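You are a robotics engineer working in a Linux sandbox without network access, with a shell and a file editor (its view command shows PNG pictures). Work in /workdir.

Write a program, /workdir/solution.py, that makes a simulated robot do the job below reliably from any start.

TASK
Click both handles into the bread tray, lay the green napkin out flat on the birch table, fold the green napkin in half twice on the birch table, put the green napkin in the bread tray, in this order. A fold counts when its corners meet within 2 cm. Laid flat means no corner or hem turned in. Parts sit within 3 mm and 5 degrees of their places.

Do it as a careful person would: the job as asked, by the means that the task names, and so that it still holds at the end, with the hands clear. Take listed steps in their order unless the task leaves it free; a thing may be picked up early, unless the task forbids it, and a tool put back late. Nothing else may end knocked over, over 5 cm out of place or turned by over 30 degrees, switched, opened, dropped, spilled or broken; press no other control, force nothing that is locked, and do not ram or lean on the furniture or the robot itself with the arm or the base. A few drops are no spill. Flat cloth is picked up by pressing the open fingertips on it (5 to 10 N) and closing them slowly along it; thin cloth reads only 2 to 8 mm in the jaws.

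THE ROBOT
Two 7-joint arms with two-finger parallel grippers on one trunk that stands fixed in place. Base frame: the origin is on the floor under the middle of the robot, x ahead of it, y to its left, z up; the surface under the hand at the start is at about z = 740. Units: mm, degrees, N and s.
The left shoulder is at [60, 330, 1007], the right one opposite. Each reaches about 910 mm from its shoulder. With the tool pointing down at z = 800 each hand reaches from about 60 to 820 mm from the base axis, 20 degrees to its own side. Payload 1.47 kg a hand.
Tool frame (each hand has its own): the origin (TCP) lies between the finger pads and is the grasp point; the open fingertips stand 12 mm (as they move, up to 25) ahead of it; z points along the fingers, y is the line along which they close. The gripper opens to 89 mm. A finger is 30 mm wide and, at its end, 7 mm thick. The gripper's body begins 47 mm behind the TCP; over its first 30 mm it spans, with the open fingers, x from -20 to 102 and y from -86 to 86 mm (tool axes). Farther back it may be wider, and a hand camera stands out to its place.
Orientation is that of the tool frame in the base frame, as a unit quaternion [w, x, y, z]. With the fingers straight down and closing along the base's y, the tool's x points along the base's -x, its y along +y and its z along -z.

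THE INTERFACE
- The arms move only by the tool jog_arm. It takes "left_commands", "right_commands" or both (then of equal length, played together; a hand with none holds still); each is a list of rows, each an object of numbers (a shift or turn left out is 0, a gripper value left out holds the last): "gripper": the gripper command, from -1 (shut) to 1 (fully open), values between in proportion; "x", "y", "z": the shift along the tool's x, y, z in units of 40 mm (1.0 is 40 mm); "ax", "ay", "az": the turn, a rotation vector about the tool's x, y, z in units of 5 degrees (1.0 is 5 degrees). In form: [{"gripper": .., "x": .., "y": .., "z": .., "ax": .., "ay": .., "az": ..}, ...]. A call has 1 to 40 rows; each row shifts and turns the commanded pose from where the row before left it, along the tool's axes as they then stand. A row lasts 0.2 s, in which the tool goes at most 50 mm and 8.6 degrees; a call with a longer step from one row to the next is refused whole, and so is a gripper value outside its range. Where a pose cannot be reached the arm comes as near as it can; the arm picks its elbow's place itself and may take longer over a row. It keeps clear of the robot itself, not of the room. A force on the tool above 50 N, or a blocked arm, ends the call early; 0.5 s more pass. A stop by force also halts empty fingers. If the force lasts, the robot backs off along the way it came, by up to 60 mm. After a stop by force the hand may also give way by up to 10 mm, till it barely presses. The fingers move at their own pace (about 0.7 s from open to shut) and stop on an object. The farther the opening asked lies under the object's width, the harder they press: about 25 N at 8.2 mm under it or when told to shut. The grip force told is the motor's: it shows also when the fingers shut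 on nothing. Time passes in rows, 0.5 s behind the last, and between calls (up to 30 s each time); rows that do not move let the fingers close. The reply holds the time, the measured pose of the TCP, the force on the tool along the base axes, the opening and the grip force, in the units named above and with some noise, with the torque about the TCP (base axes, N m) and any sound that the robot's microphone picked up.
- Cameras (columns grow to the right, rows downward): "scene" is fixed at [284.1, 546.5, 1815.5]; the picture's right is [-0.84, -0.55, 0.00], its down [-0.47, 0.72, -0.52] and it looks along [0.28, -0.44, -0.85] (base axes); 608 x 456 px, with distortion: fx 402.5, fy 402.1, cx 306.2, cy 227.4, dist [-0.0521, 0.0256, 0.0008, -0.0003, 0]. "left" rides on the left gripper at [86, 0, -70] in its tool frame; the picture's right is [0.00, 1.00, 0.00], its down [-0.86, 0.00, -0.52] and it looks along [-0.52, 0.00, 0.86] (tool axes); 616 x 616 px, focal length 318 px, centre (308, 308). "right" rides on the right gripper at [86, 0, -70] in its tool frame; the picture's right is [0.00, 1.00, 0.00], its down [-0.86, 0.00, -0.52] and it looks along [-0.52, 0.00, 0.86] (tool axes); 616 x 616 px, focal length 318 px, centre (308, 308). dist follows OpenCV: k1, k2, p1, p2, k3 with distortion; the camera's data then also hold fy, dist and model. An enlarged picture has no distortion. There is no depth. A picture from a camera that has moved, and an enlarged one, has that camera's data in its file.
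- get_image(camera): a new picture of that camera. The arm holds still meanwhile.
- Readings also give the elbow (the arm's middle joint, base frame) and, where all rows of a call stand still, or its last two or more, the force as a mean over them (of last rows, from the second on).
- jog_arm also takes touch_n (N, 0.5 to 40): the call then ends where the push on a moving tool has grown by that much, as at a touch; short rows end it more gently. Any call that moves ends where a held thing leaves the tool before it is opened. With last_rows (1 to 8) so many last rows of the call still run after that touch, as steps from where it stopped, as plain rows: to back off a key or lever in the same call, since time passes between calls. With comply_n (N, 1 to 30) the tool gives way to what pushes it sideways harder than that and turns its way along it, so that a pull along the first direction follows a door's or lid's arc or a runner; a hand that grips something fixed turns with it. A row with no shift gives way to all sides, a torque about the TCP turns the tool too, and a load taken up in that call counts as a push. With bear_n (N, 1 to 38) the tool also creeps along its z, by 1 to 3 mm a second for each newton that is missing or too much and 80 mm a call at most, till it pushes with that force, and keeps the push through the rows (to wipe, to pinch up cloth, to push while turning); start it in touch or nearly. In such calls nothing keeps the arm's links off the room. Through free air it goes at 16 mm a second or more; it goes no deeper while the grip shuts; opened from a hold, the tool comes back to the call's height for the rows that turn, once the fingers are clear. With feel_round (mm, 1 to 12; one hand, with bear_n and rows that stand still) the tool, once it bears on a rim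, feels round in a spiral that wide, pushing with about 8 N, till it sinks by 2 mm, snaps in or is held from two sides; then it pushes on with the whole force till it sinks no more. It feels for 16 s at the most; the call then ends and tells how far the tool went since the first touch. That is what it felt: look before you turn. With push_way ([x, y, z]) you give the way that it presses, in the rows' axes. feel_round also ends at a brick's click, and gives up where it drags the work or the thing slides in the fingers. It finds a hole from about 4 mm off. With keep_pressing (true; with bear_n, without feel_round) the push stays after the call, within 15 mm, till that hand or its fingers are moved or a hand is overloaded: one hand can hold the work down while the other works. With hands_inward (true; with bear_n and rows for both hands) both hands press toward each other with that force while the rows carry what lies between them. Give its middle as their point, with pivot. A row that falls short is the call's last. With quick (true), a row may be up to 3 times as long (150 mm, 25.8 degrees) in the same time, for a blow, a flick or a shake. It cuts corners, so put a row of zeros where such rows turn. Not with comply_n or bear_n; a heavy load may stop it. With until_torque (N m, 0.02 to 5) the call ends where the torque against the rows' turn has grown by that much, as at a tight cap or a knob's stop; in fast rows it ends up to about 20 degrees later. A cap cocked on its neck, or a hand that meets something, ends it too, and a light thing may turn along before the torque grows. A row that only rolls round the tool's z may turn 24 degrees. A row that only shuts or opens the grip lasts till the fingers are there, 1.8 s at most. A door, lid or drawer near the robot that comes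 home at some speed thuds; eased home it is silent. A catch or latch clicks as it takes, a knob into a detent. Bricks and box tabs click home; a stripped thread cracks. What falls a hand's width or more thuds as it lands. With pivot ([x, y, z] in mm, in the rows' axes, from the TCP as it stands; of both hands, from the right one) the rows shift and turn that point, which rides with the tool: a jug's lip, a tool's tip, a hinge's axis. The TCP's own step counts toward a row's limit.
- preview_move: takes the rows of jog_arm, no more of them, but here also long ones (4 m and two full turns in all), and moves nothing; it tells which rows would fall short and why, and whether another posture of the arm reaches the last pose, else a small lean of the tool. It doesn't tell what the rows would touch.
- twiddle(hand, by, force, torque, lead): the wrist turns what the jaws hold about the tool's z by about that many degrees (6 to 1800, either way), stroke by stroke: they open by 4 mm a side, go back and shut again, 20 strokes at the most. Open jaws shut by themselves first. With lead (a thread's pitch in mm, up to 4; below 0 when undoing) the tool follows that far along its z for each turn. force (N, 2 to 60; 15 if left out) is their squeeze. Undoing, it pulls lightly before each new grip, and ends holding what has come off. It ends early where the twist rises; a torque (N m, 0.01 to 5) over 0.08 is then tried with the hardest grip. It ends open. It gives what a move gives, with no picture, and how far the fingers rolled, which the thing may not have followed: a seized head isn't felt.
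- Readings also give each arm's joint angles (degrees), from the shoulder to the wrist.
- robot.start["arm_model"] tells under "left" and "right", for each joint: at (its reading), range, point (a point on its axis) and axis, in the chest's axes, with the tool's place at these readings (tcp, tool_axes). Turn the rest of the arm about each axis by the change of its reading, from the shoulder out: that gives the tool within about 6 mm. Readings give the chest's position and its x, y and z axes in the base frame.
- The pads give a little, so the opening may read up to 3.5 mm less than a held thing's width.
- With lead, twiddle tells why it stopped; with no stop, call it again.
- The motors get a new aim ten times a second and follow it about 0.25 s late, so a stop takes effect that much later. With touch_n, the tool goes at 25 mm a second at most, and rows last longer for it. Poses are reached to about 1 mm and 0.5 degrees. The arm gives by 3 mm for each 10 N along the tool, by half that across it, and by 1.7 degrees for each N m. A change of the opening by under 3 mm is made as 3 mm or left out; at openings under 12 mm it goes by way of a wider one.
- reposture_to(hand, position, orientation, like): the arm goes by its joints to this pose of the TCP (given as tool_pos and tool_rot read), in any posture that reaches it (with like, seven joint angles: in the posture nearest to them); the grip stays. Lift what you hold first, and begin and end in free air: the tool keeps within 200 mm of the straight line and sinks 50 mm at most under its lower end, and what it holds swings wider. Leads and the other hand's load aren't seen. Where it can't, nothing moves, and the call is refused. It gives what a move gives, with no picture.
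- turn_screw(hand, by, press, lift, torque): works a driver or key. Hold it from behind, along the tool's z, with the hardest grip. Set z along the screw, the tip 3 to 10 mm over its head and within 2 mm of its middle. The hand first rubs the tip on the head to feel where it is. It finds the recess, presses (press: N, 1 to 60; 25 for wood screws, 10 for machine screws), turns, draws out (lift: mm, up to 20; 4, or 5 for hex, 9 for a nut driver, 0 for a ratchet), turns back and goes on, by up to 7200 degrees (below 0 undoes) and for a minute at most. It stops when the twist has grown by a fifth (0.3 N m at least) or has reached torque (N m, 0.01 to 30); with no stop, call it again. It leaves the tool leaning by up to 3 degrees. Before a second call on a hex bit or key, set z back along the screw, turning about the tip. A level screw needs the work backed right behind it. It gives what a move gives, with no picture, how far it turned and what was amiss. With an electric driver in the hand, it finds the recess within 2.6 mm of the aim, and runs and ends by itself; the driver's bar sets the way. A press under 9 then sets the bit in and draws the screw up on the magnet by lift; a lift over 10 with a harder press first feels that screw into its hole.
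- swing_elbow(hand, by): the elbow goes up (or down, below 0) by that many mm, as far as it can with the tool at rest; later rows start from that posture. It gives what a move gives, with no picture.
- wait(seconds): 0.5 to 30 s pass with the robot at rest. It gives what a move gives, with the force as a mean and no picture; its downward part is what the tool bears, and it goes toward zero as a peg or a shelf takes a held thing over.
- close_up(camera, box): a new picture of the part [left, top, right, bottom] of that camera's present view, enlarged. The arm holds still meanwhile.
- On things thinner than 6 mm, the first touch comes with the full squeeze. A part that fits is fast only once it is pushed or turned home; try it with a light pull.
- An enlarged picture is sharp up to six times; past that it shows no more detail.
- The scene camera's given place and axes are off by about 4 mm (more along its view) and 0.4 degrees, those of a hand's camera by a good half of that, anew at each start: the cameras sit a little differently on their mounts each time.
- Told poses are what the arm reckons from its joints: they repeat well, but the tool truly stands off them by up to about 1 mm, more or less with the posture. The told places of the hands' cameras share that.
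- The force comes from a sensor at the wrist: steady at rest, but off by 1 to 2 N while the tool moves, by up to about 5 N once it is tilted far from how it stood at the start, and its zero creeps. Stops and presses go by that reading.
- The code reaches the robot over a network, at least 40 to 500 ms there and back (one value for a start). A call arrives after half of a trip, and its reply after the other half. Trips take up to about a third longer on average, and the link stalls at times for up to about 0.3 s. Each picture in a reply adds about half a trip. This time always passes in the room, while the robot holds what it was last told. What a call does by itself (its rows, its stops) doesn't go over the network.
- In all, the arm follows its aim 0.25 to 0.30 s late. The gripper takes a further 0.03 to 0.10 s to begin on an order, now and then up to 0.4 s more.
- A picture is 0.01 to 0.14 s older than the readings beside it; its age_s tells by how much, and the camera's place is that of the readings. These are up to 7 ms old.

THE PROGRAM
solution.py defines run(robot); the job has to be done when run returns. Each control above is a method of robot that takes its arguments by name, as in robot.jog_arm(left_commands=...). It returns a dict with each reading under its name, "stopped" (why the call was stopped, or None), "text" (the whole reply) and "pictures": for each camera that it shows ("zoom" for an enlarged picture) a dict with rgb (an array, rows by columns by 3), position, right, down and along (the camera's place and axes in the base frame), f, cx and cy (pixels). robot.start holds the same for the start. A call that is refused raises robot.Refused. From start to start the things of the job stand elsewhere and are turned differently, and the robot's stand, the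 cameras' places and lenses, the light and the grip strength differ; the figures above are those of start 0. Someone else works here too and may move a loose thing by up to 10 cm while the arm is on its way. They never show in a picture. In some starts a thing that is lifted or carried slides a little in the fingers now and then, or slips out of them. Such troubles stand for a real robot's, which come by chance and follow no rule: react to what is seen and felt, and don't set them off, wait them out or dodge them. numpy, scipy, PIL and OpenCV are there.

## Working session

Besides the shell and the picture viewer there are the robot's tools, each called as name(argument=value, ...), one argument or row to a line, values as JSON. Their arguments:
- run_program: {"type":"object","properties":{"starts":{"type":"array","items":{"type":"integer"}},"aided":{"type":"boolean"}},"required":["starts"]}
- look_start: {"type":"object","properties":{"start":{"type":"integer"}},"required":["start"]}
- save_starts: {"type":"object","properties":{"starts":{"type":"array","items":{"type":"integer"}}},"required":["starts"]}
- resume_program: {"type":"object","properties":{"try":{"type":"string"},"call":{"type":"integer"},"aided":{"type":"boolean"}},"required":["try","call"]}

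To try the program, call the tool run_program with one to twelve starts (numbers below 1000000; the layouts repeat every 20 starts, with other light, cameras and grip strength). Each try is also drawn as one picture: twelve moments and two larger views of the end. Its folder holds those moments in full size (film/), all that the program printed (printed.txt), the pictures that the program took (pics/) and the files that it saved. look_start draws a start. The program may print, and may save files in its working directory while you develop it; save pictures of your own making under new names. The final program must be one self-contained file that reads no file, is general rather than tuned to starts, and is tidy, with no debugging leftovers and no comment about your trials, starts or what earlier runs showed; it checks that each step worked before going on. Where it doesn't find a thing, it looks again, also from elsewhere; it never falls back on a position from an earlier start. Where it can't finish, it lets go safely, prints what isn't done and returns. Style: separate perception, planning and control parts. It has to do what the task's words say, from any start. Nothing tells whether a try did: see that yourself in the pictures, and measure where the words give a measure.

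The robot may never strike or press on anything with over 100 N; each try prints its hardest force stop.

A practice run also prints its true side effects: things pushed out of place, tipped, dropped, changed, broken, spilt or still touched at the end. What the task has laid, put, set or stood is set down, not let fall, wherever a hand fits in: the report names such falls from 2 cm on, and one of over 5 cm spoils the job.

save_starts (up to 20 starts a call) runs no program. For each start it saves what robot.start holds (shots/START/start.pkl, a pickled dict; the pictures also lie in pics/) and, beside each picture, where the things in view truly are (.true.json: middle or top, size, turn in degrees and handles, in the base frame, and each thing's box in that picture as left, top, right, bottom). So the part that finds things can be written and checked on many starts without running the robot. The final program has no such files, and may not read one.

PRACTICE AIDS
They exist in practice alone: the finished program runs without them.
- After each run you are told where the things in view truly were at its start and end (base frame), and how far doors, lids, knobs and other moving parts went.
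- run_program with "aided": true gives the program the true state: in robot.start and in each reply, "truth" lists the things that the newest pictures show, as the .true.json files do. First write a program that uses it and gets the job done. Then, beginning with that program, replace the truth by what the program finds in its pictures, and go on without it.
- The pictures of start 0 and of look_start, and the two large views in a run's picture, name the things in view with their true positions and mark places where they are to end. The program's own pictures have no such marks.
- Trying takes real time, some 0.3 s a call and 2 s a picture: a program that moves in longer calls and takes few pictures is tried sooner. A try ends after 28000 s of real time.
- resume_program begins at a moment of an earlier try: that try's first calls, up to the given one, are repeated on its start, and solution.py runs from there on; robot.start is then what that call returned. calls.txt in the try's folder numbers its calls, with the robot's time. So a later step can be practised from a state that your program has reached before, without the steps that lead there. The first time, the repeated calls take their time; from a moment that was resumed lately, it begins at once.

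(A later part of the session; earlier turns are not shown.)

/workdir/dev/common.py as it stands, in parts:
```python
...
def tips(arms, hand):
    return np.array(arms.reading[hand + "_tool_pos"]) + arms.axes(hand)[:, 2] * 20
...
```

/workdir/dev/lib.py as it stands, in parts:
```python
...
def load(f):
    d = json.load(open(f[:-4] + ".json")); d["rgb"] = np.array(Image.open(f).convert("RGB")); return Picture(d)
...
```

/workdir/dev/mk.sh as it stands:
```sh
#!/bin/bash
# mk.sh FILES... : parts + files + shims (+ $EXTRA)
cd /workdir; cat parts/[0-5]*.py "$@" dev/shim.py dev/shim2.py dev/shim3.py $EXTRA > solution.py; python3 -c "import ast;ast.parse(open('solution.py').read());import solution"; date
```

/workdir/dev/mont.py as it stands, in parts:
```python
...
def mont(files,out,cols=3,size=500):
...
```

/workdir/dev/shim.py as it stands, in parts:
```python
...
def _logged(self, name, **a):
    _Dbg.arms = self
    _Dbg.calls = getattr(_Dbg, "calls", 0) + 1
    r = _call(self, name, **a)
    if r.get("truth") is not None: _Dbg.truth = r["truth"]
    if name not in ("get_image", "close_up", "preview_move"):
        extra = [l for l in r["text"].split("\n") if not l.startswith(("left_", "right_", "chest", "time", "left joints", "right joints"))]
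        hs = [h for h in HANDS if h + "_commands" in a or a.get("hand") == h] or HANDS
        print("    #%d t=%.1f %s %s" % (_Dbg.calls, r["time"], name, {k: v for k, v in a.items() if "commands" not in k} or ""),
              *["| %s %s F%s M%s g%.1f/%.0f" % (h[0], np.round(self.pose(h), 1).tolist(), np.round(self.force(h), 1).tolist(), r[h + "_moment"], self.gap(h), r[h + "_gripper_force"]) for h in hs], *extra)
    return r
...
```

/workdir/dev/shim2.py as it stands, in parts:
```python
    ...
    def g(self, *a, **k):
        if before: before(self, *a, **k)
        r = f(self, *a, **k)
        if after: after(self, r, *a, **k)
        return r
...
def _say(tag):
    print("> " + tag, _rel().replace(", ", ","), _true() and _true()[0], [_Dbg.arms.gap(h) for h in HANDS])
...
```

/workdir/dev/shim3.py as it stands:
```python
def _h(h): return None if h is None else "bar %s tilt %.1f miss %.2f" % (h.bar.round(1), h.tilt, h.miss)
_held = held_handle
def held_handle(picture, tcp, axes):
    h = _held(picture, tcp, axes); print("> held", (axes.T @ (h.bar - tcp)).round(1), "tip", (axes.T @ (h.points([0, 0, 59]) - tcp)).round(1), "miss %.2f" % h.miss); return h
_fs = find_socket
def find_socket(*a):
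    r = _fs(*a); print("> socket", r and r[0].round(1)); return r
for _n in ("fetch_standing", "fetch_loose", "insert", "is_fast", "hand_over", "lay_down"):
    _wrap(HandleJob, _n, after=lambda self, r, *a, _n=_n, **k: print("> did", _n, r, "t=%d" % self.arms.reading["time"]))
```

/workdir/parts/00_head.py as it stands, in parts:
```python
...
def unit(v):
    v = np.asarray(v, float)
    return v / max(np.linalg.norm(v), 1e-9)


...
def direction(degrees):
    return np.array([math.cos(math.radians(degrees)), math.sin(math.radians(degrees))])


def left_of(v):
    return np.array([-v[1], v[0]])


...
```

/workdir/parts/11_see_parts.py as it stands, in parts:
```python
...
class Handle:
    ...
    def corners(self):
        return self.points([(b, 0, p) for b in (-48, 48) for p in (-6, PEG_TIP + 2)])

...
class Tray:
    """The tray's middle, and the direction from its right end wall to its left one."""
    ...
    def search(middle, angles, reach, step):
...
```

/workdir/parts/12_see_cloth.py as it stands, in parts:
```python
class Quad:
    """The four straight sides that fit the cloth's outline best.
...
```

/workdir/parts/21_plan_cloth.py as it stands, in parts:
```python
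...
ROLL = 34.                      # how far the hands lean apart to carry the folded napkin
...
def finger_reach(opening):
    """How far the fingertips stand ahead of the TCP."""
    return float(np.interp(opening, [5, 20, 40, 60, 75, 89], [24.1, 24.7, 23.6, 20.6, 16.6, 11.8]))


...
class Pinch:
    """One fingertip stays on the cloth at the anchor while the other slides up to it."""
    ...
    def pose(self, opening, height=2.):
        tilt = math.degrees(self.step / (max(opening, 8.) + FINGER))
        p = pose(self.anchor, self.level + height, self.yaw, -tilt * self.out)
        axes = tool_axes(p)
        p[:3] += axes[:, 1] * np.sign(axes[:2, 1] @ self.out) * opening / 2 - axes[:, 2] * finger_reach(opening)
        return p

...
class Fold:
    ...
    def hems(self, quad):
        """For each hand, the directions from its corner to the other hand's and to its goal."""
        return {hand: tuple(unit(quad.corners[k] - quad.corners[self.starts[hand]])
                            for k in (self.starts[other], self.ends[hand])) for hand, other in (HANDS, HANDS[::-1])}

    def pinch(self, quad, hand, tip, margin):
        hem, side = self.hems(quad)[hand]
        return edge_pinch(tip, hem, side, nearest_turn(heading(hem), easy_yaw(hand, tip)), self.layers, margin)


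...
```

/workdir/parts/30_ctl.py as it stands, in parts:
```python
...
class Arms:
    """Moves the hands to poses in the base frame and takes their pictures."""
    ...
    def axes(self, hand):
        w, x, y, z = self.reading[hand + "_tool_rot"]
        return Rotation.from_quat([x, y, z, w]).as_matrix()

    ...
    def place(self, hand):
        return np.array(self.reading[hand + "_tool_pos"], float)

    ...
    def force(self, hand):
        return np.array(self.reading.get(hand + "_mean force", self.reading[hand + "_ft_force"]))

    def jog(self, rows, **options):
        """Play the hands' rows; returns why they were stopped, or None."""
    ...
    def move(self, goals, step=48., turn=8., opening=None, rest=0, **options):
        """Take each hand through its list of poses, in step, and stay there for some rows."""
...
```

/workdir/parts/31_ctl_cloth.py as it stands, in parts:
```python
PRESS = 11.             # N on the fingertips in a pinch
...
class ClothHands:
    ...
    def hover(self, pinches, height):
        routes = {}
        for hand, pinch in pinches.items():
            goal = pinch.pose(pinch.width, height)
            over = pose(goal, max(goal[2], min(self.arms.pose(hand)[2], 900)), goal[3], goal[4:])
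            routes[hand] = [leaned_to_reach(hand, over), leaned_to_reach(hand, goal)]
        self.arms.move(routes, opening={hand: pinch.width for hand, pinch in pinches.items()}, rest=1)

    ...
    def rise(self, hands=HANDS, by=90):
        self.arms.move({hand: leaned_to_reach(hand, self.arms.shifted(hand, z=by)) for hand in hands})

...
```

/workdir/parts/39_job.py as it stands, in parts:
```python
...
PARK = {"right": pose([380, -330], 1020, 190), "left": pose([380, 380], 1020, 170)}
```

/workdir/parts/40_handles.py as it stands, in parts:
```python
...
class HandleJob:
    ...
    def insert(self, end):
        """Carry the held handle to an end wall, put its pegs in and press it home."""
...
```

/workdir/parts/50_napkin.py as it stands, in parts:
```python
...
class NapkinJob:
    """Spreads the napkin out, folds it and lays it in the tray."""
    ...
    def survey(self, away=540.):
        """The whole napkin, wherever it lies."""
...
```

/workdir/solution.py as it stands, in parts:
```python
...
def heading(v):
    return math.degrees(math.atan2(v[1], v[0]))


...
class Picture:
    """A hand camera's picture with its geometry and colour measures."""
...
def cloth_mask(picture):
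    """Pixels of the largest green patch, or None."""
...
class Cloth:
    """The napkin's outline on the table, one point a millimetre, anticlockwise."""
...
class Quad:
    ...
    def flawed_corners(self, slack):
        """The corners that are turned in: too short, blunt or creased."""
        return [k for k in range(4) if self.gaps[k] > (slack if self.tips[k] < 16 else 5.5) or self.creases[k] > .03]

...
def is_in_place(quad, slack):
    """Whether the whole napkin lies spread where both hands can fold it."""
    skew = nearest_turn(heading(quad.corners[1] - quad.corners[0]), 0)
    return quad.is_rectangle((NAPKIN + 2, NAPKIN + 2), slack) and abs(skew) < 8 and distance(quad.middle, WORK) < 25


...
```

```bash
cd /workdir; cat > dev/layers.py <<'E'
import sys,re,glob,numpy as np,ast
for d in sorted(glob.glob(f'/workdir/runs/{sys.argv[1]}_*'),key=lambda d:int(d.split('start')[1])):
    L=open(d+'/log.txt').read().split('\n')
    i0=[i for i,l in enumerate(L) if l.startswith('! flat')]
    if not i0: continue
    L=L[i0[0]:]; order=None; hand={}; fold=1; print('==',d.split('start')[1]); seen=[]
    for n,l in enumerate(L):
        for h,p in re.findall(r'\| ([lr]) (\[[^\]]*\])',l): hand[h]=np.array(ast.literal_eval(p))
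        m=re.search(r'true (\[\[.*\]\])',l)
        if m:
            T=np.array(ast.literal_eval(m[1]))
            if order is None:
                c=T.mean(0); f=lambda sx,sy:int(np.argmax(sx*T[:,0]+sy*T[:,1])); order=[f(1,-1),f(1,1),f(-1,1),f(-1,-1)]
                print(' flat ',T[order].tolist())
            T=T[order]
        if l.startswith('> corner'):
            seen.append(re.findall(r'\[[^\]]*\]',l.split('true')[0]))
            if 805<hand['l'][2]<825 and L[n-1].startswith('    #') and 'g2.' in L[n-1]+'g2.' and float(re.findall(r' g([\d.]+)/',L[n-1])[0])<14:
                print(' carry',T.tolist(),'tipz',round(hand['l'][2]-24.5),round(hand['r'][2]-24.5),'gaps',re.findall(r' g([\d.]+)/',L[n-1]))
                nxt=[x for x in L[n:] if x.startswith('    #')][0]
                print('   seen',[x.split('true')[0][9:].replace('  ',' ') for x in L[n:n+2]],'rel',[np.array(ast.literal_eval(p))[:2].round().tolist() for h,p in re.findall(r'\| ([lr]) (\[[^\]]*\])',nxt)])
        if l.startswith('! fold'):
            print(' f%d   '%fold,T.tolist()); fold+=1
            if fold==3: break
E
python3 dev/layers.py 067 | sed -e 's/, /,/g' -e 's/\.0//g'
```

```text
== 8
 flat  [[631,-69,742],[631,282,748],[282,281,741],[284,-66,757]]
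 carry [[632,-67,742],[632,-5,792],[282,-8,793],[286,-62,757]] tipz 792 793 gaps ['2','2']
   seen ['[632.8 -70.5] -> [632.3 -67.5] ','[280.3 -73.7] -> [286.3 -68.6] '] rel [[623,-32],[295,-32]]
 f1    [[636,-75,741],[637,-60,759],[290,-86,756],[286,-84,755]]
 carry [[635,-75,741],[637,-62,759],[575,-76,817],[574,-74,811]] tipz 792 794 gaps ['8.8','2']
   seen ['[633.1 99.8] -> [633. 102.3] ','[640.9 -75.6] -> [638. -77.2] '] rel [[597,86],[601,-66]]
 f2    [[639,-75,741],[644,-76,742],[655,-77,741],[647,-77,744]]
== 10
 flat  [[643,-58,754],[638,288,744],[290,282,741],[296,-71,741]]
 carry [[643,-58,754],[648,4,790],[298,-2,793],[295,-68,741]] tipz 791 793 gaps ['1.9','1.9']
   seen ['[646.6 -60.6] -> [643.6 -61.7] ','[298.4 -67.3] -> [297.9 -67.8] '] rel [[631,-26],[310,-31]]
 f1    [[651,-64,745],[647,-61,759],[299,-60,762],[295,-73,741]]
 carry [[647,-68,746],[643,-61,760],[585,-57,809],[575,-62,790]] tipz 792 794 gaps ['4.3','2.4']
   seen ['[641.2 107.4] -> [642.6 101.4] ','[651.5 -67.3] -> [648.1 -68. ] '] rel [[607,81],[612,-56]]
 f2    [[650,-68,741],[648,-74,741],[663,-67,741],[651,-69,745]]
== 11
 flat  [[639,-70,745],[639,285,748],[290,285,746],[292,-71,741]]
 carry [[641,-71,745],[643,-3,800],[292,-3,793],[293,-63,741]] tipz 792 793 gaps ['2.5','2.2']
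   seen ['[640.9 -67.9] -> [640.9 -67.4] ','[290.1 -67.5] -> [293.6 -65.5] '] rel [[628,-43],[307,-30]]
 f1    [[643,-93,744],[641,-109,744],[289,-73,749],[290,-61,741]]
 carry [[639,-95,744],[636,-111,744],[576,-103,796],[578,-89,794]] tipz 793 794 gaps ['8.6','2.9']
   seen ['[659.2 71.1] -> [655.1 64.4] ','[ 642.3 -107.7] -> [ 637.8 -112.8] '] rel [[616,42],[603,-96]]
 f2    [[658,-90,741],[656,-109,741],[668,-116,742],[650,-99,755]]
== 12
 flat  [[638,-65,747],[622,287,741],[270,274,741],[292,-78,741]]
 carry [[640,-63,747],[639,1,791],[292,-9,792],[292,-76,741]] tipz 792 793 gaps ['2.1','2.1']
   seen ['[642.1 -64. ] -> [636.6 -63.6] ','[295.4 -75. ] -> [292.8 -74.5] '] rel [[625,-28],[301,-38]]
 f1    [[644,-66,741],[639,-69,751],[287,-83,747],[290,-77,741]]
 f2    [[575,-48,743],[565,-53,752],[217,-22,746],[225,-17,741]]
== 13
 flat  [[630,-59,741],[636,292,741],[282,304,745],[280,-52,741]]
 carry [[629,-56,741],[632,7,793],[281,20,796],[279,-45,741]] tipz 793 793 gaps ['1.9','1.9']
   seen ['[627.9 -58.5] -> [629.4 -58.5] ','[278.3 -45.7] -> [275. -40.1] '] rel [[620,-22],[287,-5]]
 f1    [[635,-64,741],[632,-65,753],[276,-56,742],[281,-55,741]]
 carry [[631,-62,741],[627,-64,752],[572,-51,799],[569,-56,782]] tipz 792 794 gaps ['4.1','2.4']
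   seen ['[636.9 110.9] -> [633.8 114.4] ','[638. -65.7] -> [629.5 -63.2] '] rel [[596,94],[594,-49]]
 f2    [[634,-62,741],[631,-65,741],[650,-61,748],[642,-60,743]]
== 14
 flat  [[636,-69,741],[639,280,741],[287,280,746],[289,-75,753]]
 carry [[634,-66,741],[633,-2,792],[289,-7,798],[287,-70,752]] tipz 791 794 gaps ['2','2']
   seen ['[637.3 -67.6] -> [635.2 -62.6] ','[288.4 -72.6] -> [285.3 -68.1] '] rel [[621,-27],[300,-33]]
 f1    [[635,-68,741],[634,-68,752],[282,-74,749],[284,-76,748]]
 carry [[635,-68,741],[634,-68,752],[571,-60,814],[571,-61,806]] tipz 792 792 gaps ['9.9','2']
   seen ['[634.7 108.9] -> [635.9 101.9] ','[639. -68.6] -> [636.4 -66.7] '] rel [[600,94],[612,-54]]
 f2    [[634,-71,741],[633,-74,748],[661,-61,741],[646,-66,743]]
== 16
 flat  [[629,-75,742],[633,280,741],[278,282,743],[280,-70,741]]
 carry [[632,-71,743],[619,-8,793],[281,0,793],[281,-67,741]] tipz 793 794 gaps ['2.1','2.1']
   seen ['[633.1 -73.4] -> [632.7 -69.4] ','[282.3 -66.2] -> [281.3 -65.7] '] rel [[623,-33],[292,-29]]
 f1    [[635,-73,742],[630,-69,758],[282,-76,750],[281,-72,741]]
 carry [[631,-75,743],[627,-71,758],[573,-79,797],[572,-67,791]] tipz 793 793 gaps ['3.6','4.4']
   seen ['[637.5 102.6] -> [636. 99.] ','[640.1 -76.2] -> [634.5 -75.8] '] rel [[612,72],[599,-62]]
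 f2    [[632,-76,741],[634,-77,742],[653,-83,748],[649,-79,757]]
== 17
 flat  [[623,-73,745],[628,280,749],[278,288,747],[277,-70,741]]
 carry [[625,-72,745],[611,-5,818],[290,-4,805],[278,-65,741]] tipz 793 794 gaps ['2','2']
   seen ['[628.1 -70. ] -> [626.6 -69.5] ','[276.4 -69.7] -> [276.4 -64.2] '] rel [[612,-33],[291,-41]]
 f1    [[627,-75,744],[629,-79,744],[285,-91,741],[272,-68,741]]
 carry [[624,-76,744],[627,-80,744],[569,-79,795],[568,-54,792]] tipz 793 794 gaps ['2.3','2']
   seen ['[631.4 99.8] -> [629.6 93.8] ','[636.6 -78.5] -> [628. -74.2] '] rel [[594,92],[592,-62]]
 f2    [[624,-80,743],[626,-84,744],[638,-76,751],[643,-50,756]]
```

```bash
cd /workdir; awk '/^! fold1/{p=1} p' runs/067_start12/log.txt | sed -e 's/jog_arm//' -e 's/, /,/g' | cut -c1-235; grep -h -B3 -A2 "force" runs/067_start11/log.txt runs/067_start15/log.txt | sed -e 's/ M\[[^]]*\]//g' -e 's/, /,/g' | cut -c1-260 | head -16
```

```text
! fold1 True t=397 [[-5,-3,10]] [[3,6,-6]]
    #205 t=404.1   | l [294.8,80.5,808.3,271.5,2.3,0.4] F[0.2,0.3,0.7] M[-0.04,0.02,-0.01] g40.3/0 | r [298.0,-65.5,807.5,91.6,1.9,0.3] F[-1.2,0.4,-0.6] M[-0.04,-0.17,0.02] g39.5/0
> corner [284.7  91.7] -> [287.5  82.3] true [[287,-83,747],[290,-77,741],[644,-66,741],[639,-69,751]]
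> corner [289.2 -79.8] -> [290.2 -79.2] true [[287,-83,747],[290,-77,741],[644,-66,741],[639,-69,751]]
    #208 t=406.1   | l [298.4,69.8,767.8,271.5,1.7,0.1] F[-0.2,0.3,0.6] M[-0.04,-0.04,-0.01] g40.3/0 | r [300.2,-67.4,767.5,91.6,2.2,-0.4] F[-0.6,0.2,-0.2] M[-0.03,-0.1,0.01] g39.5/0
    #209 t=409.5  {'bear_n': 11.0} | l [311.6,68.4,766.3,271.8,5.4,0.2] F[-2.0,-0.0,8.1] M[-0.05,0.02,-0.01] g8.8/2 | r [313.4,-65.6,766.2,91.3,5.8,0.2] F[-2.2,0.8,5.4] M[0.0,-0.06,0.03] g8.3/0
    #210 t=410.7   | l [310.9,69.4,766.8,271.8,5.3,0.3] F[0.2,-0.8,2.4] M[-0.05,0.06,-0.02] g8.3/1 | r [312.9,-66.5,766.4,91.3,5.8,0.1] F[-0.6,0.9,0.8] M[0.02,-0.09,0.02] g8.3/0
    #211 t=416.3   | l [311.3,68.9,768.0,271.7,5.4,0.2] F[0.3,-1.2,3.6] M[-0.02,0.01,-0.02] g2.1/13 | r [312.5,-67.2,766.4,91.3,5.8,0.1] F[-0.6,0.9,0.3] M[-0.05,-0.11,0.01] g2.1/15
    #212 t=418.1   | l [311.3,69.5,767.1,271.7,5.6,0.0] F[0.4,-0.7,3.9] M[-0.05,0.03,-0.03] g1.6/27
> pinched True {'l': ([318.0,70.0],-179,1.6),'r': ([320.0,-65.0],-179,2.1)} jam []
    #213 t=419.8   | l [372.0,70.7,836.5,271.9,-0.1,0.1] F[-0.1,0.0,0.7] M[-0.02,-0.05,-0.02] g1.6/27 | r [374.6,-64.5,838.1,91.9,-0.1,-0.2] F[-0.8,0.3,-0.2] M[-0.05,-0.13,0.01] g2.1/15
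    #216 t=421.8   | l [311.0,69.9,770.9,271.8,-0.1,0.1] F[0.3,-0.3,1.0] M[-0.04,-0.01,-0.02] g1.6/27 | r [311.6,-66.8,771.2,91.5,0.0,-0.2] F[-0.6,0.5,-0.5] M[0.0,-0.1,0.02] g2.1/16
    #217 t=423.8   | l [297.1,69.7,770.9,271.5,-0.0,0.2] F[-0.1,0.1,0.8] M[-0.01,-0.03,-0.01] g31.7/0 | r [297.8,-66.7,771.4,91.5,0.1,-0.2] F[-0.5,0.2,-0.6] M[-0.02,-0.03,0.02] g31.7/0
    #218 t=425.0   | l [296.0,69.7,807.3,271.5,-0.0,0.2] F[0.2,0.1,0.7] M[-0.01,0.03,-0.01] g31.7/0 | r [298.0,-67.1,807.2,91.5,0.1,-0.2] F[-0.7,0.4,-0.6] M[-0.06,-0.1,0.02] g31.7/0
    #219 t=427.3   | l [349.4,71.9,770.3,273.4,-4.1,-0.4] F[0.2,0.1,0.7] M[0.0,0.01,-0.01] g3.1/0 | r [349.5,-65.0,771.1,93.3,-4.1,0.0] F[-0.8,0.2,-0.3] M[-0.04,-0.11,0.01] g3.6/0
    #220 t=429.3  {'bear_n': 5} | l [349.6,71.8,766.8,273.4,-4.0,-0.4] F[-0.4,0.3,3.4] M[0.03,-0.02,0.0] g3.1/0 | r [349.2,-64.2,766.9,93.4,-3.8,0.1] F[-0.7,-0.6,4.0] M[-0.1,-0.09,0.02] g3.1/0
    #221 t=430.7   | l [346.4,71.3,767.1,273.5,-3.6,-0.5] F[0.0,0.4,5.5] M[0.04,0.0,0.0] g8.8/0 | r [346.1,-63.9,767.1,93.4,-3.6,0.2] F[-0.8,0.2,4.2] M[-0.01,-0.1,0.02] g9.1/0
    #222 t=435.1  {'bear_n': 6} | l [314.6,69.4,760.5,273.5,-0.6,-0.2] F[0.7,0.4,3.4] M[-0.01,-0.07,-0.01] g69.9/0 | r [314.7,-65.7,760.0,93.2,-0.7,0.1] F[-0.8,0.4,3.3] M[0.06,-0.21,0.03] g70.5/1
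    #223 t=436.1   | l [314.1,70.5,848.8,273.5,-0.7,-0.3] F[0.2,-0.3,0.9] M[0.04,-0.01,-0.01] g69.9/0 | r [314.4,-67.1,847.9,93.1,-0.8,0.1] F[-1.0,-0.1,0.0] M[0.02,-0.14,0.0] g69.7/0
    #224 t=440.1   | l [414.1,51.6,1189.8,141.5,11.4,-9.1] F[0.4,0.6,0.7] M[-0.08,0.05,-0.04] g88.9/0 | r [379.9,-329.2,1020.5,190.0,-0.1,0.2] F[-0.7,0.1,-0.6] M[-0.02,-0.09,0.0] g69.7/0
c10 left area 0.50 true [[217,-22,746],[225,-17,741],[575,-48,743],[565,-53,752]] 0.49
q  t=440 [[215,-36],[576,-54],[574,122],[234,138]] sides [361. 176. 340. 175.] gaps [12.  8. -1.  1.] waves [4. 1. 2. 5.] cr [21. 24. 17. 32.] bulge 21
    #227 t=441.7   | l [351.5,84.9,1190.5,140.1,11.6,-9.7] F[0.5,0.8,1.1] M[-0.07,0.07,-0.04] g88.9/0 | r [380.6,-330.4,1020.5,189.9,-0.1,0.1] F[-0.6,-0.1,-0.3] M[0.02,-0.07,0.0] g69.7/0
c11 left area 0.50 true [[217,-22,746],[225,-17,741],[575,-48,743],[565,-53,752]] 0.49
q  t=441 [[215,-35],[577,-54],[574,122],[234,138]] sides [362. 176. 340. 174.] gaps [12.  9. -2.  2.] waves [4. 1. 2. 5.] cr [19. 25. 17. 27.] bulge 20
! fold2 False t=441 [[-10,-5,9]] [[8,5,-5]]
Not done: fold the napkin in half twice,put the napkin in the tray (the napkin does not stay folded corner on corner).
    #231 t=444.7   | l [379.1,380.1,1018.2,169.9,0.1,-0.1] F[-0.2,-0.4,0.5] M[0.06,-0.03,0.0] g88.9/0 | r [379.7,-329.7,1019.5,189.9,0.2,-0.6] F[-0.4,0.2,-0.4] M[-0.04,-0.06,0.02] g69.7/0
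    #16 t=27.6 jog_arm  | r [428.8,-601.0,818.4,186.4,-1.4,1.0] F[-0.2,0.1,-0.2] g24.5/0
    #17 t=28.7 jog_arm  | r [428.4,-600.8,857.6,186.4,0.3,0.4] F[-0.2,0.0,-0.5] g24.5/0
    #18 t=29.9 jog_arm  | r [428.9,-601.8,855.5,186.3,-0.3,-0.2] F[-0.2,-0.0,0.1] g0.0/19
    #19 t=31.8 jog_arm {'touch_n': 4} | r [429.2,-601.7,841.5,186.3,0.2,0.1] F[0.0,0.0,0.8] g0.0/19 stopped in row 5 (right hand): the force on the tool changed by as much as was asked; the commanded pose now lies on the row's line,as far along as the tool got
    #20 t=34.2 jog_arm {'bear_n': 18} | r [429.9,-603.3,839.5,186.1,0.1,-0.2] F[-5.3,1.9,15.8] g0.0/19 heard: snap
    #21 t=35.5 jog_arm  | r [429.3,-601.9,879.4,186.7,0.1,-0.2] F[-0.2,0.1,-0.2] g0.0/19
--
    #37 t=62.1 jog_arm  | r [399.4,-347.1,816.2,187.0,-0.6,1.7] F[-0.1,0.3,-0.1] g24.5/0
    #38 t=63.4 jog_arm  | r [399.0,-346.6,858.0,187.0,0.0,-0.3] F[-0.1,0.1,-0.2] g24.5/0
    #39 t=64.6 jog_arm  | r [399.9,-347.1,854.4,187.0,0.1,0.2] F[-0.2,0.1,-0.1] g0.0/19
    #40 t=66.3 jog_arm {'touch_n': 4} | r [400.4,-346.7,841.3,187.0,0.1,0.2] F[-0.4,0.2,0.6] g0.0/19 stopped in row 4 (right hand): the force on the tool changed by as much as was asked; the commanded pose now lies on the row's line,as far along as the tool go
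    #41 t=68.8 jog_arm {'bear_n': 18} | r [400.7,-346.8,839.7,187.0,-0.1,-0.2] F[-6.0,0.6,16.6] g0.0/19 heard: snap
    #42 t=70.0 jog_arm  | r [400.1,-346.8,883.1,187.0,0.2,-0.1] F[-0.2,0.3,0.1] g0.0/19
--
> pinched True {'r': ([429.0,61.0],-138,2.2)} jam []
> hang 0.0 480.0
```

```bash
cd /workdir; ls runs/067_start12/pics | tail -24 | tr '\n' ' '; grep -ih "hardest" runs/067_start1[15]/printed.txt; grep -h "stopped in row" runs/067_start1[15]/log.txt | grep -v "as much as was asked" | sed -e 's/ M\[[^]]*\]//g' -e 's/, /,/g' | cut -c1-330
```

```text
242_zoom.json 242_zoom.png 243_zoom.json 243_zoom.png 244_zoom.json 244_zoom.png 246_left.json 246_left.png 247_right.json 247_right.png 255_left.json 255_left.png 256_right.json 256_right.png 267_left.json 267_left.png 268_zoom.json 268_zoom.png 270_left.json 270_left.png 271_zoom.json 271_zoom.png 272_zoom.json 272_zoom.png     #93 t=194.2 jog_arm {'bear_n': 11.0} | l [305.7,216.2,765.8,105.8,1.6,0.5] F[-0.3,0.4,3.2] g14.0/0 | r [392.7,-94.9,766.2,285.5,1.4,0.5] F[0.1,0.4,0.5] g6.1/1 stops so far: 1,the hardest at 50 N stopped in row 13 (left hand): the force on the tool passed its limit at 50 N (the readings are from after the stop); the commanded
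    #212 t=473.5 jog_arm {'bear_n': 11.0} | l [314.5,290.2,766.1,87.7,1.9,0.0] F[0.1,-0.3,3.4] g18.4/0 | r [323.7,-30.4,766.2,276.3,1.3,0.1] F[-0.6,-0.1,1.9] g18.4/0 stops so far: 1,the hardest at 50 N stopped in row 12 (left hand): the force on the tool passed its limit at 50 N (the readings are from after the stop); the comman
```

```bash
cd /workdir; python3 - <<'E'
import cv2,numpy as np
ims=[cv2.imread(f'runs/067_start12/pics/{n}.png') for n in ('246_left','247_right','255_left','256_right')]
ims=[(255*(i/255.)**.7).astype(np.uint8)[::-1,::-1] for i in ims]
cv2.imwrite('tmp/m.png',np.vstack([np.hstack(ims[:2]),np.hstack(ims[2:])]))
E
grep -B4 -A3 "passed its limit" runs/067_start15/log.txt | sed -e 's/, /,/g' | cut -c1-230
```

```text
q  t=464 [[298,-51],[607,-35],[601,288],[290,308]] sides [310. 323. 311. 359.] gaps [10.  4.  9.  8.] waves [13. 16.  3.  3.] cr [ 16. 114.  34.  17.] bulge 18
> relay pair 1.34 -1 near
    #210 t=469.1 jog_arm  | l [302.0,290.5,813.5,88.4,0.6,-0.0] F[0.4,-0.2,0.4] M[0.05,0.07,0.01] g40.0/0 | r [314.7,-32.0,814.2,276.3,1.0,0.3] F[-0.6,0.3,0.1] M[-0.05,-0.1,0.01] g40.0/0
    #211 t=470.7 jog_arm  | l [303.4,290.1,767.7,87.8,1.4,0.1] F[0.6,-0.2,0.2] M[0.04,0.09,0.02] g40.0/0 | r [314.9,-33.3,768.2,276.3,1.0,0.3] F[-0.5,0.3,0.1] M[-0.04,-0.08,0.02] g40.0/0
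    #212 t=473.5 jog_arm {'bear_n': 11.0} | l [314.5,290.2,766.1,87.7,1.9,0.0] F[0.1,-0.3,3.4] M[0.05,0.11,0.02] g18.4/0 | r [323.7,-30.4,766.2,276.3,1.3,0.1] F[-0.6,-0.1,1.9] M[0.02,-0.06,0.0] g18.4/0 stops so far: 1,the hardest 
    #213 t=474.8 jog_arm  | l [313.7,290.6,766.1,87.7,1.8,0.1] F[0.8,-0.5,1.4] M[0.07,0.09,0.01] g18.4/0 | r [323.5,-30.4,766.2,276.3,1.5,0.1] F[-0.2,0.2,2.0] M[0.01,-0.08,0.02] g18.4/0 stops so far: 1,the hardest at 50 N
    #214 t=480.4 jog_arm  | l [313.7,290.5,766.4,87.7,1.9,0.0] F[0.7,-0.3,0.9] M[0.02,0.08,0.01] g2.0/11 | r [323.4,-30.6,766.1,276.3,1.5,0.1] F[-0.2,0.0,0.6] M[0.01,-0.06,0.02] g2.0/28 stops so far: 1,the hardest at 50 N
    #215 t=482.6 jog_arm  | l [313.7,290.5,766.4,87.7,1.9,0.0] F[0.6,-0.2,0.6] M[0.08,0.08,0.02] g1.6/27 stops so far: 1,the hardest at 50 N
```

View /workdir/tmp/m.png

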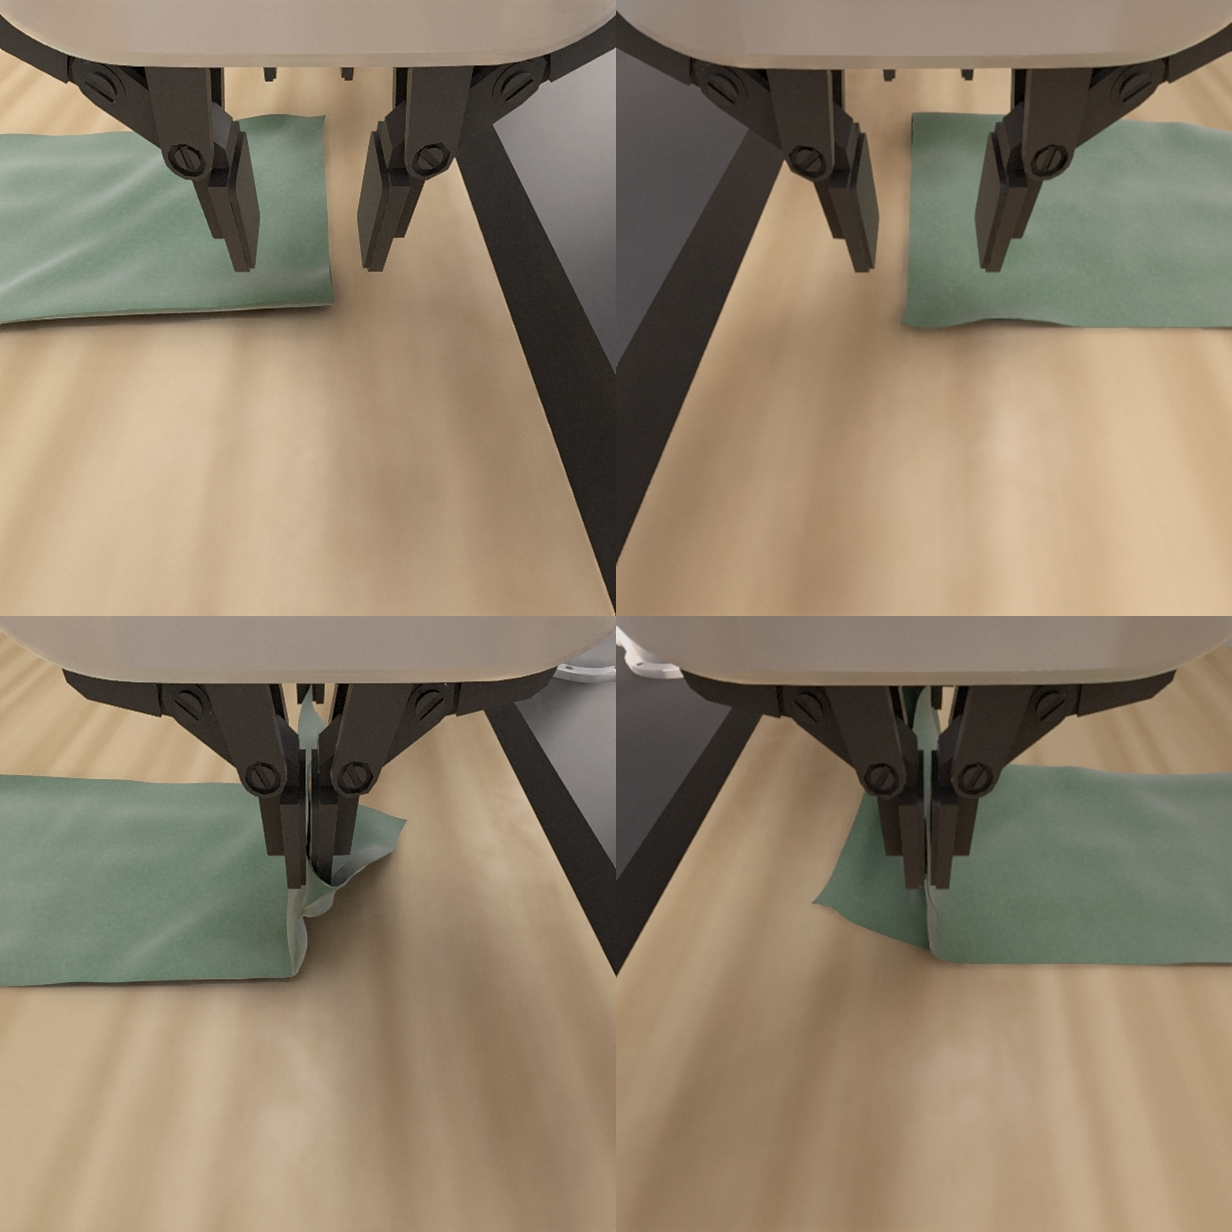

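```bash
cd /workdir; cp -r parts dev/old/parts_1500; cat dev/e36.py; python3 - <<'E'
import sys; sys.path.insert(0,'dev'); from ed import F
with F('dev/shim.py') as f:
    f.rep('''for h in hs], *extra)''','''for h in hs], *extra, "T", str(globals().get("_true", str)()).replace(" ", ""))''')
E
cat > dev/e42.py <<'E'


def load_offset(arms, hand, pinch):
    """where along out the press bears, from the middle of the fingertips"""
    arms.move({hand: pinch.pose(pinch.width, 5)}, step=16, rest=3)
    f0, m0 = arms.force(hand), np.array(arms.reading[hand + "_moment"])
    arms.jog({hand: [{}] * 7}, bear_n=PRESS)
    f, m = np.array(arms.reading[hand + "_ft_force"]) - f0, (np.array(arms.reading[hand + "_moment"]) - m0) * 1000
    m = m - np.cross(finger_reach(pinch.width) * arms.axes(hand)[:, 2], f)
    r = np.array([-m[1], m[0]]) / f[2]
    return r @ pinch.out, r @ left_of(pinch.out), f[2], arms.place(hand)[2]
def slant(quad, k, other, yaw, step):
    hem = unit(quad.corners[other] - quad.corners[k]); side = [h for h in quad.hems(k) if abs(h @ hem) < .5][0]
    inward = math.cos(math.radians(ROLL)) * side + math.sin(math.radians(ROLL)) * hem
    return Pinch(quad.corners[k] + 36 * inward, -inward, 44., yaw, step)
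def run(robot):
    arms = Arms(robot); tray = Tray(np.array([409., -388.]), direction(85))
    job = NapkinJob(arms, tray); H = job.hands
    job.last_seen = np.array([540., 0.])
    quad = Quad(job.survey(340.))
    for hand, k, o, yaw in (("right", 0, 3, 304.), ("left", 3, 0, 56.)):
        H.hover({hand: slant(quad, k, o, yaw, 0)}, 40)
        print("!", hand, *["%.1f:%.0f,%.0f,F%.0f,z%.1f" % (s, *load_offset(arms, hand, slant(quad, k, o, yaw, s))) for s in (0., 1., 2., 3., 4.)])
        H.rise([hand]); arms.move({hand: PARK[hand]})
    _say("end")
E
bash dev/mk.sh dev/e42.py
```

```text
def run(robot):
    global SNAPS
    SNAPS = False
    arms = Arms(robot); tray = Tray(np.array([409., -388.]), direction(85))
    job = NapkinJob(arms, tray); H = job.hands
    job.last_seen = np.array([540., 0.])
    job.put_away(Quad(job.survey(340.)))
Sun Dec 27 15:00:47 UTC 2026
```

resume_program(
  try="058_start2",
  call=165,
  aided=true,
)

```text
start 2: the program ran to its end; ended at 427 s after 29 calls; force stops 0; side effects: none; picture: runs/068_start2/film.png
truly, at the start (base frame, mm): bread tray middle [408.0, -388.0, 756.0], turned -95.0 degrees; brass handle middle [631.0, -459.0, 779.0], turned -175.0 degrees; brass handle middle [620.0, -339.0, 779.0], turned -175.0 degrees; green napkin middle [501.0, 321.0, 761.0], its own corners [[408.0, 286.0, 741.0], [465.0, 387.0, 741.0], [472.0, 339.0, 752.0], [552.0, 218.0, 741.0]], 21% lying open; birch table top [646.0, -330.0, 740.0], turned -90.0 degrees; bread tray top [408.0, -388.0, 748.0], turned -95.0 degrees
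truly, at the end (base frame, mm): bread tray middle [409.0, -388.0, 756.0], turned -95.0 degrees; brass handle middle [398.0, -516.0, 785.0], turned -95.0 degrees; brass handle middle [419.0, -260.0, 785.0], turned -94.0 degrees; green napkin middle [542.0, -8.0, 743.0], its own corners [[633.0, -87.0, 742.0], [622.0, -92.0, 756.0], [626.0, -94.0, 741.0], [628.0, -90.0, 741.0]], 26% lying open; birch table top [646.0, -330.0, 740.0], turned -90.0 degrees; bread tray top [409.0, -388.0, 748.0], turned -95.0 degrees; handle block middle [625.0, -399.0, 753.0], turned -85.0 degrees
real 263 s; ! right 0.0:-11,5,F11,z764.3 1.0:-1,1,F5,z764.0 2.0:16,-19,F4,z764.7 3.0:2,88,F0,z765.0 4.0:9,11,F2,z765.3 ! left 0.0:-5,8,F12,z763.2 1.0:-7,-4,F5,z763.5 2.0:19,-0,F6,z763.8 3.0:20,-4,F5,z764.0 4.0:28,-8,F2,z764.7
```

```bash
cd /workdir; grep "^    #" runs/068_start2/log.txt | sed -e 's/jog_arm//' -e 's/, /,/g' | cut -c1-150 | sed -n 2,13p
```

```text
    #4 t=372.8   | r [462.6,-87.4,802.9,303.3,-0.2,-0.1] F[-0.1,-0.1,0.0] M[0.0,-0.02,0.02] g43.7/0 T [[638,-86,741],[626,-92,757],[629,-94,741],[632,
    #5 t=374.9   | r [461.7,-88.1,768.3,303.2,-0.1,0.3] F[-0.0,0.1,-0.5] M[0.01,-0.04,0.02] g43.7/0 T [[638,-86,741],[626,-92,757],[629,-94,741],[632,
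    #6 t=377.2  {'bear_n': 11.0} | r [465.7,-85.1,764.3,303.3,0.7,0.6] F[0.4,1.1,7.9] M[0.07,-0.19,0.04] g45.1/2 T [[638,-86,741],[626,-93,757],[629,-
    #7 t=378.8   | r [460.9,-88.5,765.2,303.3,0.9,0.5] F[0.8,0.8,7.3] M[0.1,-0.2,0.02] g44.8/2 T [[635,-89,742],[624,-95,756],[628,-95,741],[630,-92,7
    #8 t=381.1  {'bear_n': 11.0} | r [462.3,-87.5,764.0,303.4,1.0,0.6] F[0.9,1.0,10.4] M[0.09,-0.2,0.03] g45.5/4 T [[635,-89,742],[624,-95,756],[628,-
    #9 t=382.8   | r [459.7,-89.5,765.1,303.4,2.0,1.0] F[0.7,0.1,6.8] M[0.15,-0.19,0.02] g44.4/2 T [[635,-89,742],[624,-95,756],[628,-95,741],[630,-92
    #10 t=385.0  {'bear_n': 11.0} | r [460.2,-89.1,764.7,303.4,2.0,1.0] F[0.2,-0.5,10.3] M[0.15,-0.11,0.04] g45.1/2 T [[635,-89,742],[624,-95,756],[62
    #11 t=386.7   | r [460.1,-88.6,765.0,303.8,2.3,1.6] F[-0.6,-1.6,9.7] M[-0.03,0.03,-0.04] g44.4/1 T [[635,-89,742],[624,-95,756],[628,-95,741],[630
    #12 t=388.9  {'bear_n': 11.0} | r [460.2,-88.6,765.0,303.8,2.3,1.6] F[-0.7,-1.6,10.8] M[-0.05,0.02,-0.04] g44.4/1 T [[635,-89,742],[624,-95,756],[
    #13 t=390.6   | r [459.8,-88.9,765.3,303.4,3.6,2.5] F[-0.7,-1.8,8.8] M[-0.17,0.15,0.03] g44.4/2 T [[635,-89,742],[624,-94,756],[628,-95,741],[630,
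    #14 t=392.8  {'bear_n': 11.0} | r [460.0,-88.8,765.3,303.4,3.5,2.4] F[-1.6,-2.6,11.0] M[-0.22,0.18,0.01] g44.8/2 T [[635,-89,742],[624,-94,756],[6
    #15 t=394.1   | r [458.0,-89.0,850.4,303.4,3.7,2.5] F[-0.2,-0.2,-0.2] M[0.01,-0.03,0.01] g43.7/0 T [[635,-89,742],[624,-94,756],[628,-95,741],[630
```

```bash
cd /workdir; for r in 050 067; do for d in runs/${r}_*; do python3 - $d <<'E'
import sys,re
out=[]
for l in open(sys.argv[1]+'/log.txt'):
    if l.startswith('q '):
        g=lambda k:[float(x) for x in re.search(k+r' \[([^\]]*)\]',l)[1].split()]
        s,gp,cr=g('sides'),g('gaps'),g('cr')
        last='[%s%s]'%('' if min(s)>343 else 's%d'%min(s) if min(s)>280 else 'X', '' if min(s)<=280 else ''.join(' %d:%d%s'%(k,gp[k],'*' if cr[k]>21.5 else '') for k in range(4) if gp[k]>6.5 or cr[k]>30))
    elif l.startswith('> relay'): out+= [last,l.split()[-1]]
    elif l.startswith('> shake'): out+=[last,'SHAKE']
    elif l.startswith('> iron_c'): out+=[last,'iron']
    elif l.startswith('! flat'): out+=[last,'FLAT']; break
else: out+=[last]
print(sys.argv[1][5:].replace('_start',':'),*out[2:])
E
done; done
```

```text
050:1 [s310 1:-6* 2:33 3:11] near [ 3:29*] iron [ 3:29*] far [ 2:15 3:29*] iron [ 2:11 3:9*] side [ 0:11* 3:8] iron [ 3:8] near [] near [ 1:9 2:18*] iron [ 1:8 3:7] near [] FLAT
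050:11 [X] near [] far [] near [] FLAT
050:12 [X] near [s343 1:20*] near [ 0:9] far [ 0:10] near [s339 1:7 2:11*] side [] FLAT
050:14 [X] far [s298 0:4* 1:-5* 3:15] side [ 0:16* 2:8] far [ 0:13* 2:17] iron [ 2:15]
050:19 [s328 3:8] near [ 1:8 2:17*] iron [ 1:7] near [s340 1:7] near [] FLAT
050:2 [X] near [] FLAT
050:3 [s322 1:-3* 3:8] near [s342 3:3*] near [] FLAT
050:4 [s328] near [ 0:6*] iron [] FLAT
050:5 [X] side [] near [s340] near [] FLAT
050:7 [ 1:16*] iron [ 3:7] near [ 2:12*] near [ 3:8] far [ 3:7] side [ 0:8] side [ 1:18 3:8] near [ 0:12] near [ 1:10]
050:8 [s343 1:8] far [] near [ 0:11] far [ 0:11*] iron [] far [ 0:8] near [ 1:9] side [ 2:16]
050:9 [X] near [] FLAT
067:0 [s290 1:6* 2:8 3:19*] near [s284 0:3*] near [s305 1:11* 3:7*] near [s296 0:8] side [s288] side [s296 2:12]
067:10 [X] side [] FLAT
067:11 [X] near [] FLAT
067:12 [s324 1:7* 2:8] near [s338 0:7] far [s340] near [] FLAT
067:13 [s340 3:6*] far [ 3:7*] iron [] FLAT
067:14 [s332 3:11] near [ 0:5*] iron [] FLAT
067:15 [X] near [s303 0:8 1:5*] near [ 3:11] far [ 3:11] side [ 0:11] SHAKE [s310 0:10 1:4* 2:9* 3:8] near [ 3:19]
067:16 [X] near [s338 3:0*] far [s342 1:8 3:10*] side [ 1:9 2:17 3:8] side [ 2:7* 3:24] side [ 0:8* 3:4*] iron [] FLAT
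067:17 [X] far [X] near [ 2:10 3:5*] iron [] far [] FLAT
067:6 [X] near [s326 3:8] far [ 0:11 3:8] far [ 0:10 3:8] side [s326 0:7] side [s325 1:16] near [s341 0:9 3:4*]
067:7 [X] near [s340 0:13 3:7] far [s342 0:13] far [ 0:12 2:16] near [s340 3:15*] side [ 0:12 2:18] near [ 3:15] side [ 0:16]
067:8 [X] near [X] side [X] near [ 0:13*] iron [] FLAT
```

```bash
cd /workdir; cat > dev/rej.py <<'E'
import sys,glob,pickle,numpy as np,cv2,importlib.util,re
sys.path.insert(0,'/workdir/dev'); from mont import mont
spec=importlib.util.spec_from_file_location('sol','/workdir/solution.py'); S=importlib.util.module_from_spec(spec); sys.modules['sol']=S; spec.loader.exec_module(S)
fs=[]
for r in sys.argv[1:]:
  for d in sorted(glob.glob(f'/workdir/runs/{r}_*'),key=lambda d:int(d.split('start')[1])):
    for f in sorted(glob.glob(d+'/c[0-9]*.pkl')):
        D,t,level=pickle.load(open(f,'rb')); P=S.Picture(D); C=S.Cloth(P,S.cloth_mask(P),level)
        if C.area<.92*350**2 or not t: continue
        q=S.Quad(C)
        if q.gaps.max()>7.5 or q.creases.max()>.03 or (S.is_in_place(q,8.5) and not q.flawed_corners(8.5)): continue
        T=np.array(t['own_corners']); T=T[[np.argmin(np.linalg.norm(T[:,:2]-c,axis=1)) for c in q.corners]]
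        print(r,d.split('start')[1],f[-6:-4],'mid',(q.middle-S.WORK).round(),'skew %.0f'%S.heading(q.corners[1]-q.corners[0]),q.sides.round(),'w',np.round(q.waves),'tips',q.tips.round(),'true',np.linalg.norm(np.roll(T,-1,0)-T,axis=1).round(),'z',(T[:,2]-741).round(),t['lies_open'])
        fs.append(f[:-3]+'png')
mont(fs,'/workdir/tmp/m.png',6,300)
E
python3 dev/rej.py 050 067 | sed -e 's/\. */ /g'
```

```text
050 1 15 mid [ -5 -26 ] skew 1 [353 349 355 357 ] w [2 1 1 1 ] tips [6 5 6 7 ] true [344 349 347 354 ] z [ 6 9 14 0 ] 0 97
050 2 05 mid [-10 -32 ] skew 1 [351 346 348 350 ] w [2 1 2 2 ] tips [9 4 5 6 ] true [347 354 345 356 ] z [ 0 7 11 3 ] 0 99
050 3 07 mid [-13 -36 ] skew 2 [346 345 350 355 ] w [2 2 1 1 ] tips [7 5 6 6 ] true [344 350 355 355 ] z [0 4 1 0 ] 0 99
050 4 04 mid [-13 -31 ] skew -1 [341 350 328 347 ] w [2 5 1 1 ] tips [6 6 3 5 ] true [336 342 343 354 ] z [ 0 0 10 8 ] 0 93
050 4 06 mid [ -5 -32 ] skew 0 [350 354 352 351 ] w [0 2 1 2 ] tips [6 4 8 5 ] true [347 353 355 355 ] z [12 10 0 3 ] 0 99
050 5 07 mid [  8 -22 ] skew -2 [348 340 344 354 ] w [3 5 0 1 ] tips [8 5 6 8 ] true [349 341 351 355 ] z [ 0 14 0 0 ] 0 97
050 7 06 mid [  4 -49 ] skew -0 [349 344 353 351 ] w [2 1 2 2 ] tips [6 6 6 7 ] true [342 349 350 356 ] z [ 0 21 0 0 ] 0 98
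050 7 09 mid [ -8 -33 ] skew 0 [349 351 354 356 ] w [1 2 2 1 ] tips [6 5 7 9 ] true [351 353 348 354 ] z [7 8 0 0 ] 0 98
050 8 05 mid [  4 -32 ] skew 3 [347 347 347 355 ] w [2 1 4 1 ] tips [5 8 4 6 ] true [339 333 347 353 ] z [0 0 6 7 ] 0 98
050 8 08 mid [-33 -44 ] skew -2 [353 354 354 349 ] w [2 1 1 2 ] tips [18 5 5 6 ] true [335 356 355 350 ] z [14 10 7 0 ] 0 99
050 9 06 mid [ -4 -40 ] skew 2 [345 346 347 347 ] w [2 1 3 1 ] tips [6 5 5 5 ] true [346 352 344 351 ] z [ 4 10 4 11 ] 0 95
050 11 06 mid [ -7 -32 ] skew 2 [348 347 354 350 ] w [2 2 2 2 ] tips [9 5 6 6 ] true [343 344 346 357 ] z [ 0 8 12 4 ] 0 99
050 11 07 mid [-21 -31 ] skew 1 [350 347 355 353 ] w [2 3 1 2 ] tips [8 7 5 5 ] true [348 346 349 358 ] z [ 0 4 10 7 ] 0 98
050 11 08 mid [-12 -33 ] skew 2 [349 349 353 356 ] w [2 0 1 1 ] tips [8 5 5 7 ] true [342 354 354 354 ] z [ 0 13 0 0 ] 0 99
050 19 07 mid [ -1 -49 ] skew 5 [340 347 346 351 ] w [1 3 1 0 ] tips [6 7 7 6 ] true [349 344 353 356 ] z [0 1 2 4 ] 0 98
050 19 08 mid [ -2 -31 ] skew 0 [351 348 349 348 ] w [1 1 2 3 ] tips [6 5 5 7 ] true [348 352 351 354 ] z [ 6 10 8 0 ] 0 98
067 6 08 mid [12 -8 ] skew 1 [326 351 339 347 ] w [2 2 1 2 ] tips [8 7 7 7 ] true [307 352 321 352 ] z [0 0 0 0 ] 0 93
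067 12 06 mid [ 4 -8 ] skew 2 [338 350 350 352 ] w [1 3 1 1 ] tips [8 6 5 5 ] true [342 344 344 350 ] z [ 0 12 4 13 ] 0 96
067 12 07 mid [ 2 -1 ] skew 2 [344 348 340 353 ] w [1 7 1 1 ] tips [8 5 5 6 ] true [348 347 345 352 ] z [ 0 8 9 13 ] 0 97
067 17 07 mid [15 24 ] skew -1 [354 355 353 354 ] w [2 1 1 1 ] tips [6 4 6 6 ] true [350 353 349 356 ] z [ 0 3 13 6 ] 0 97
```

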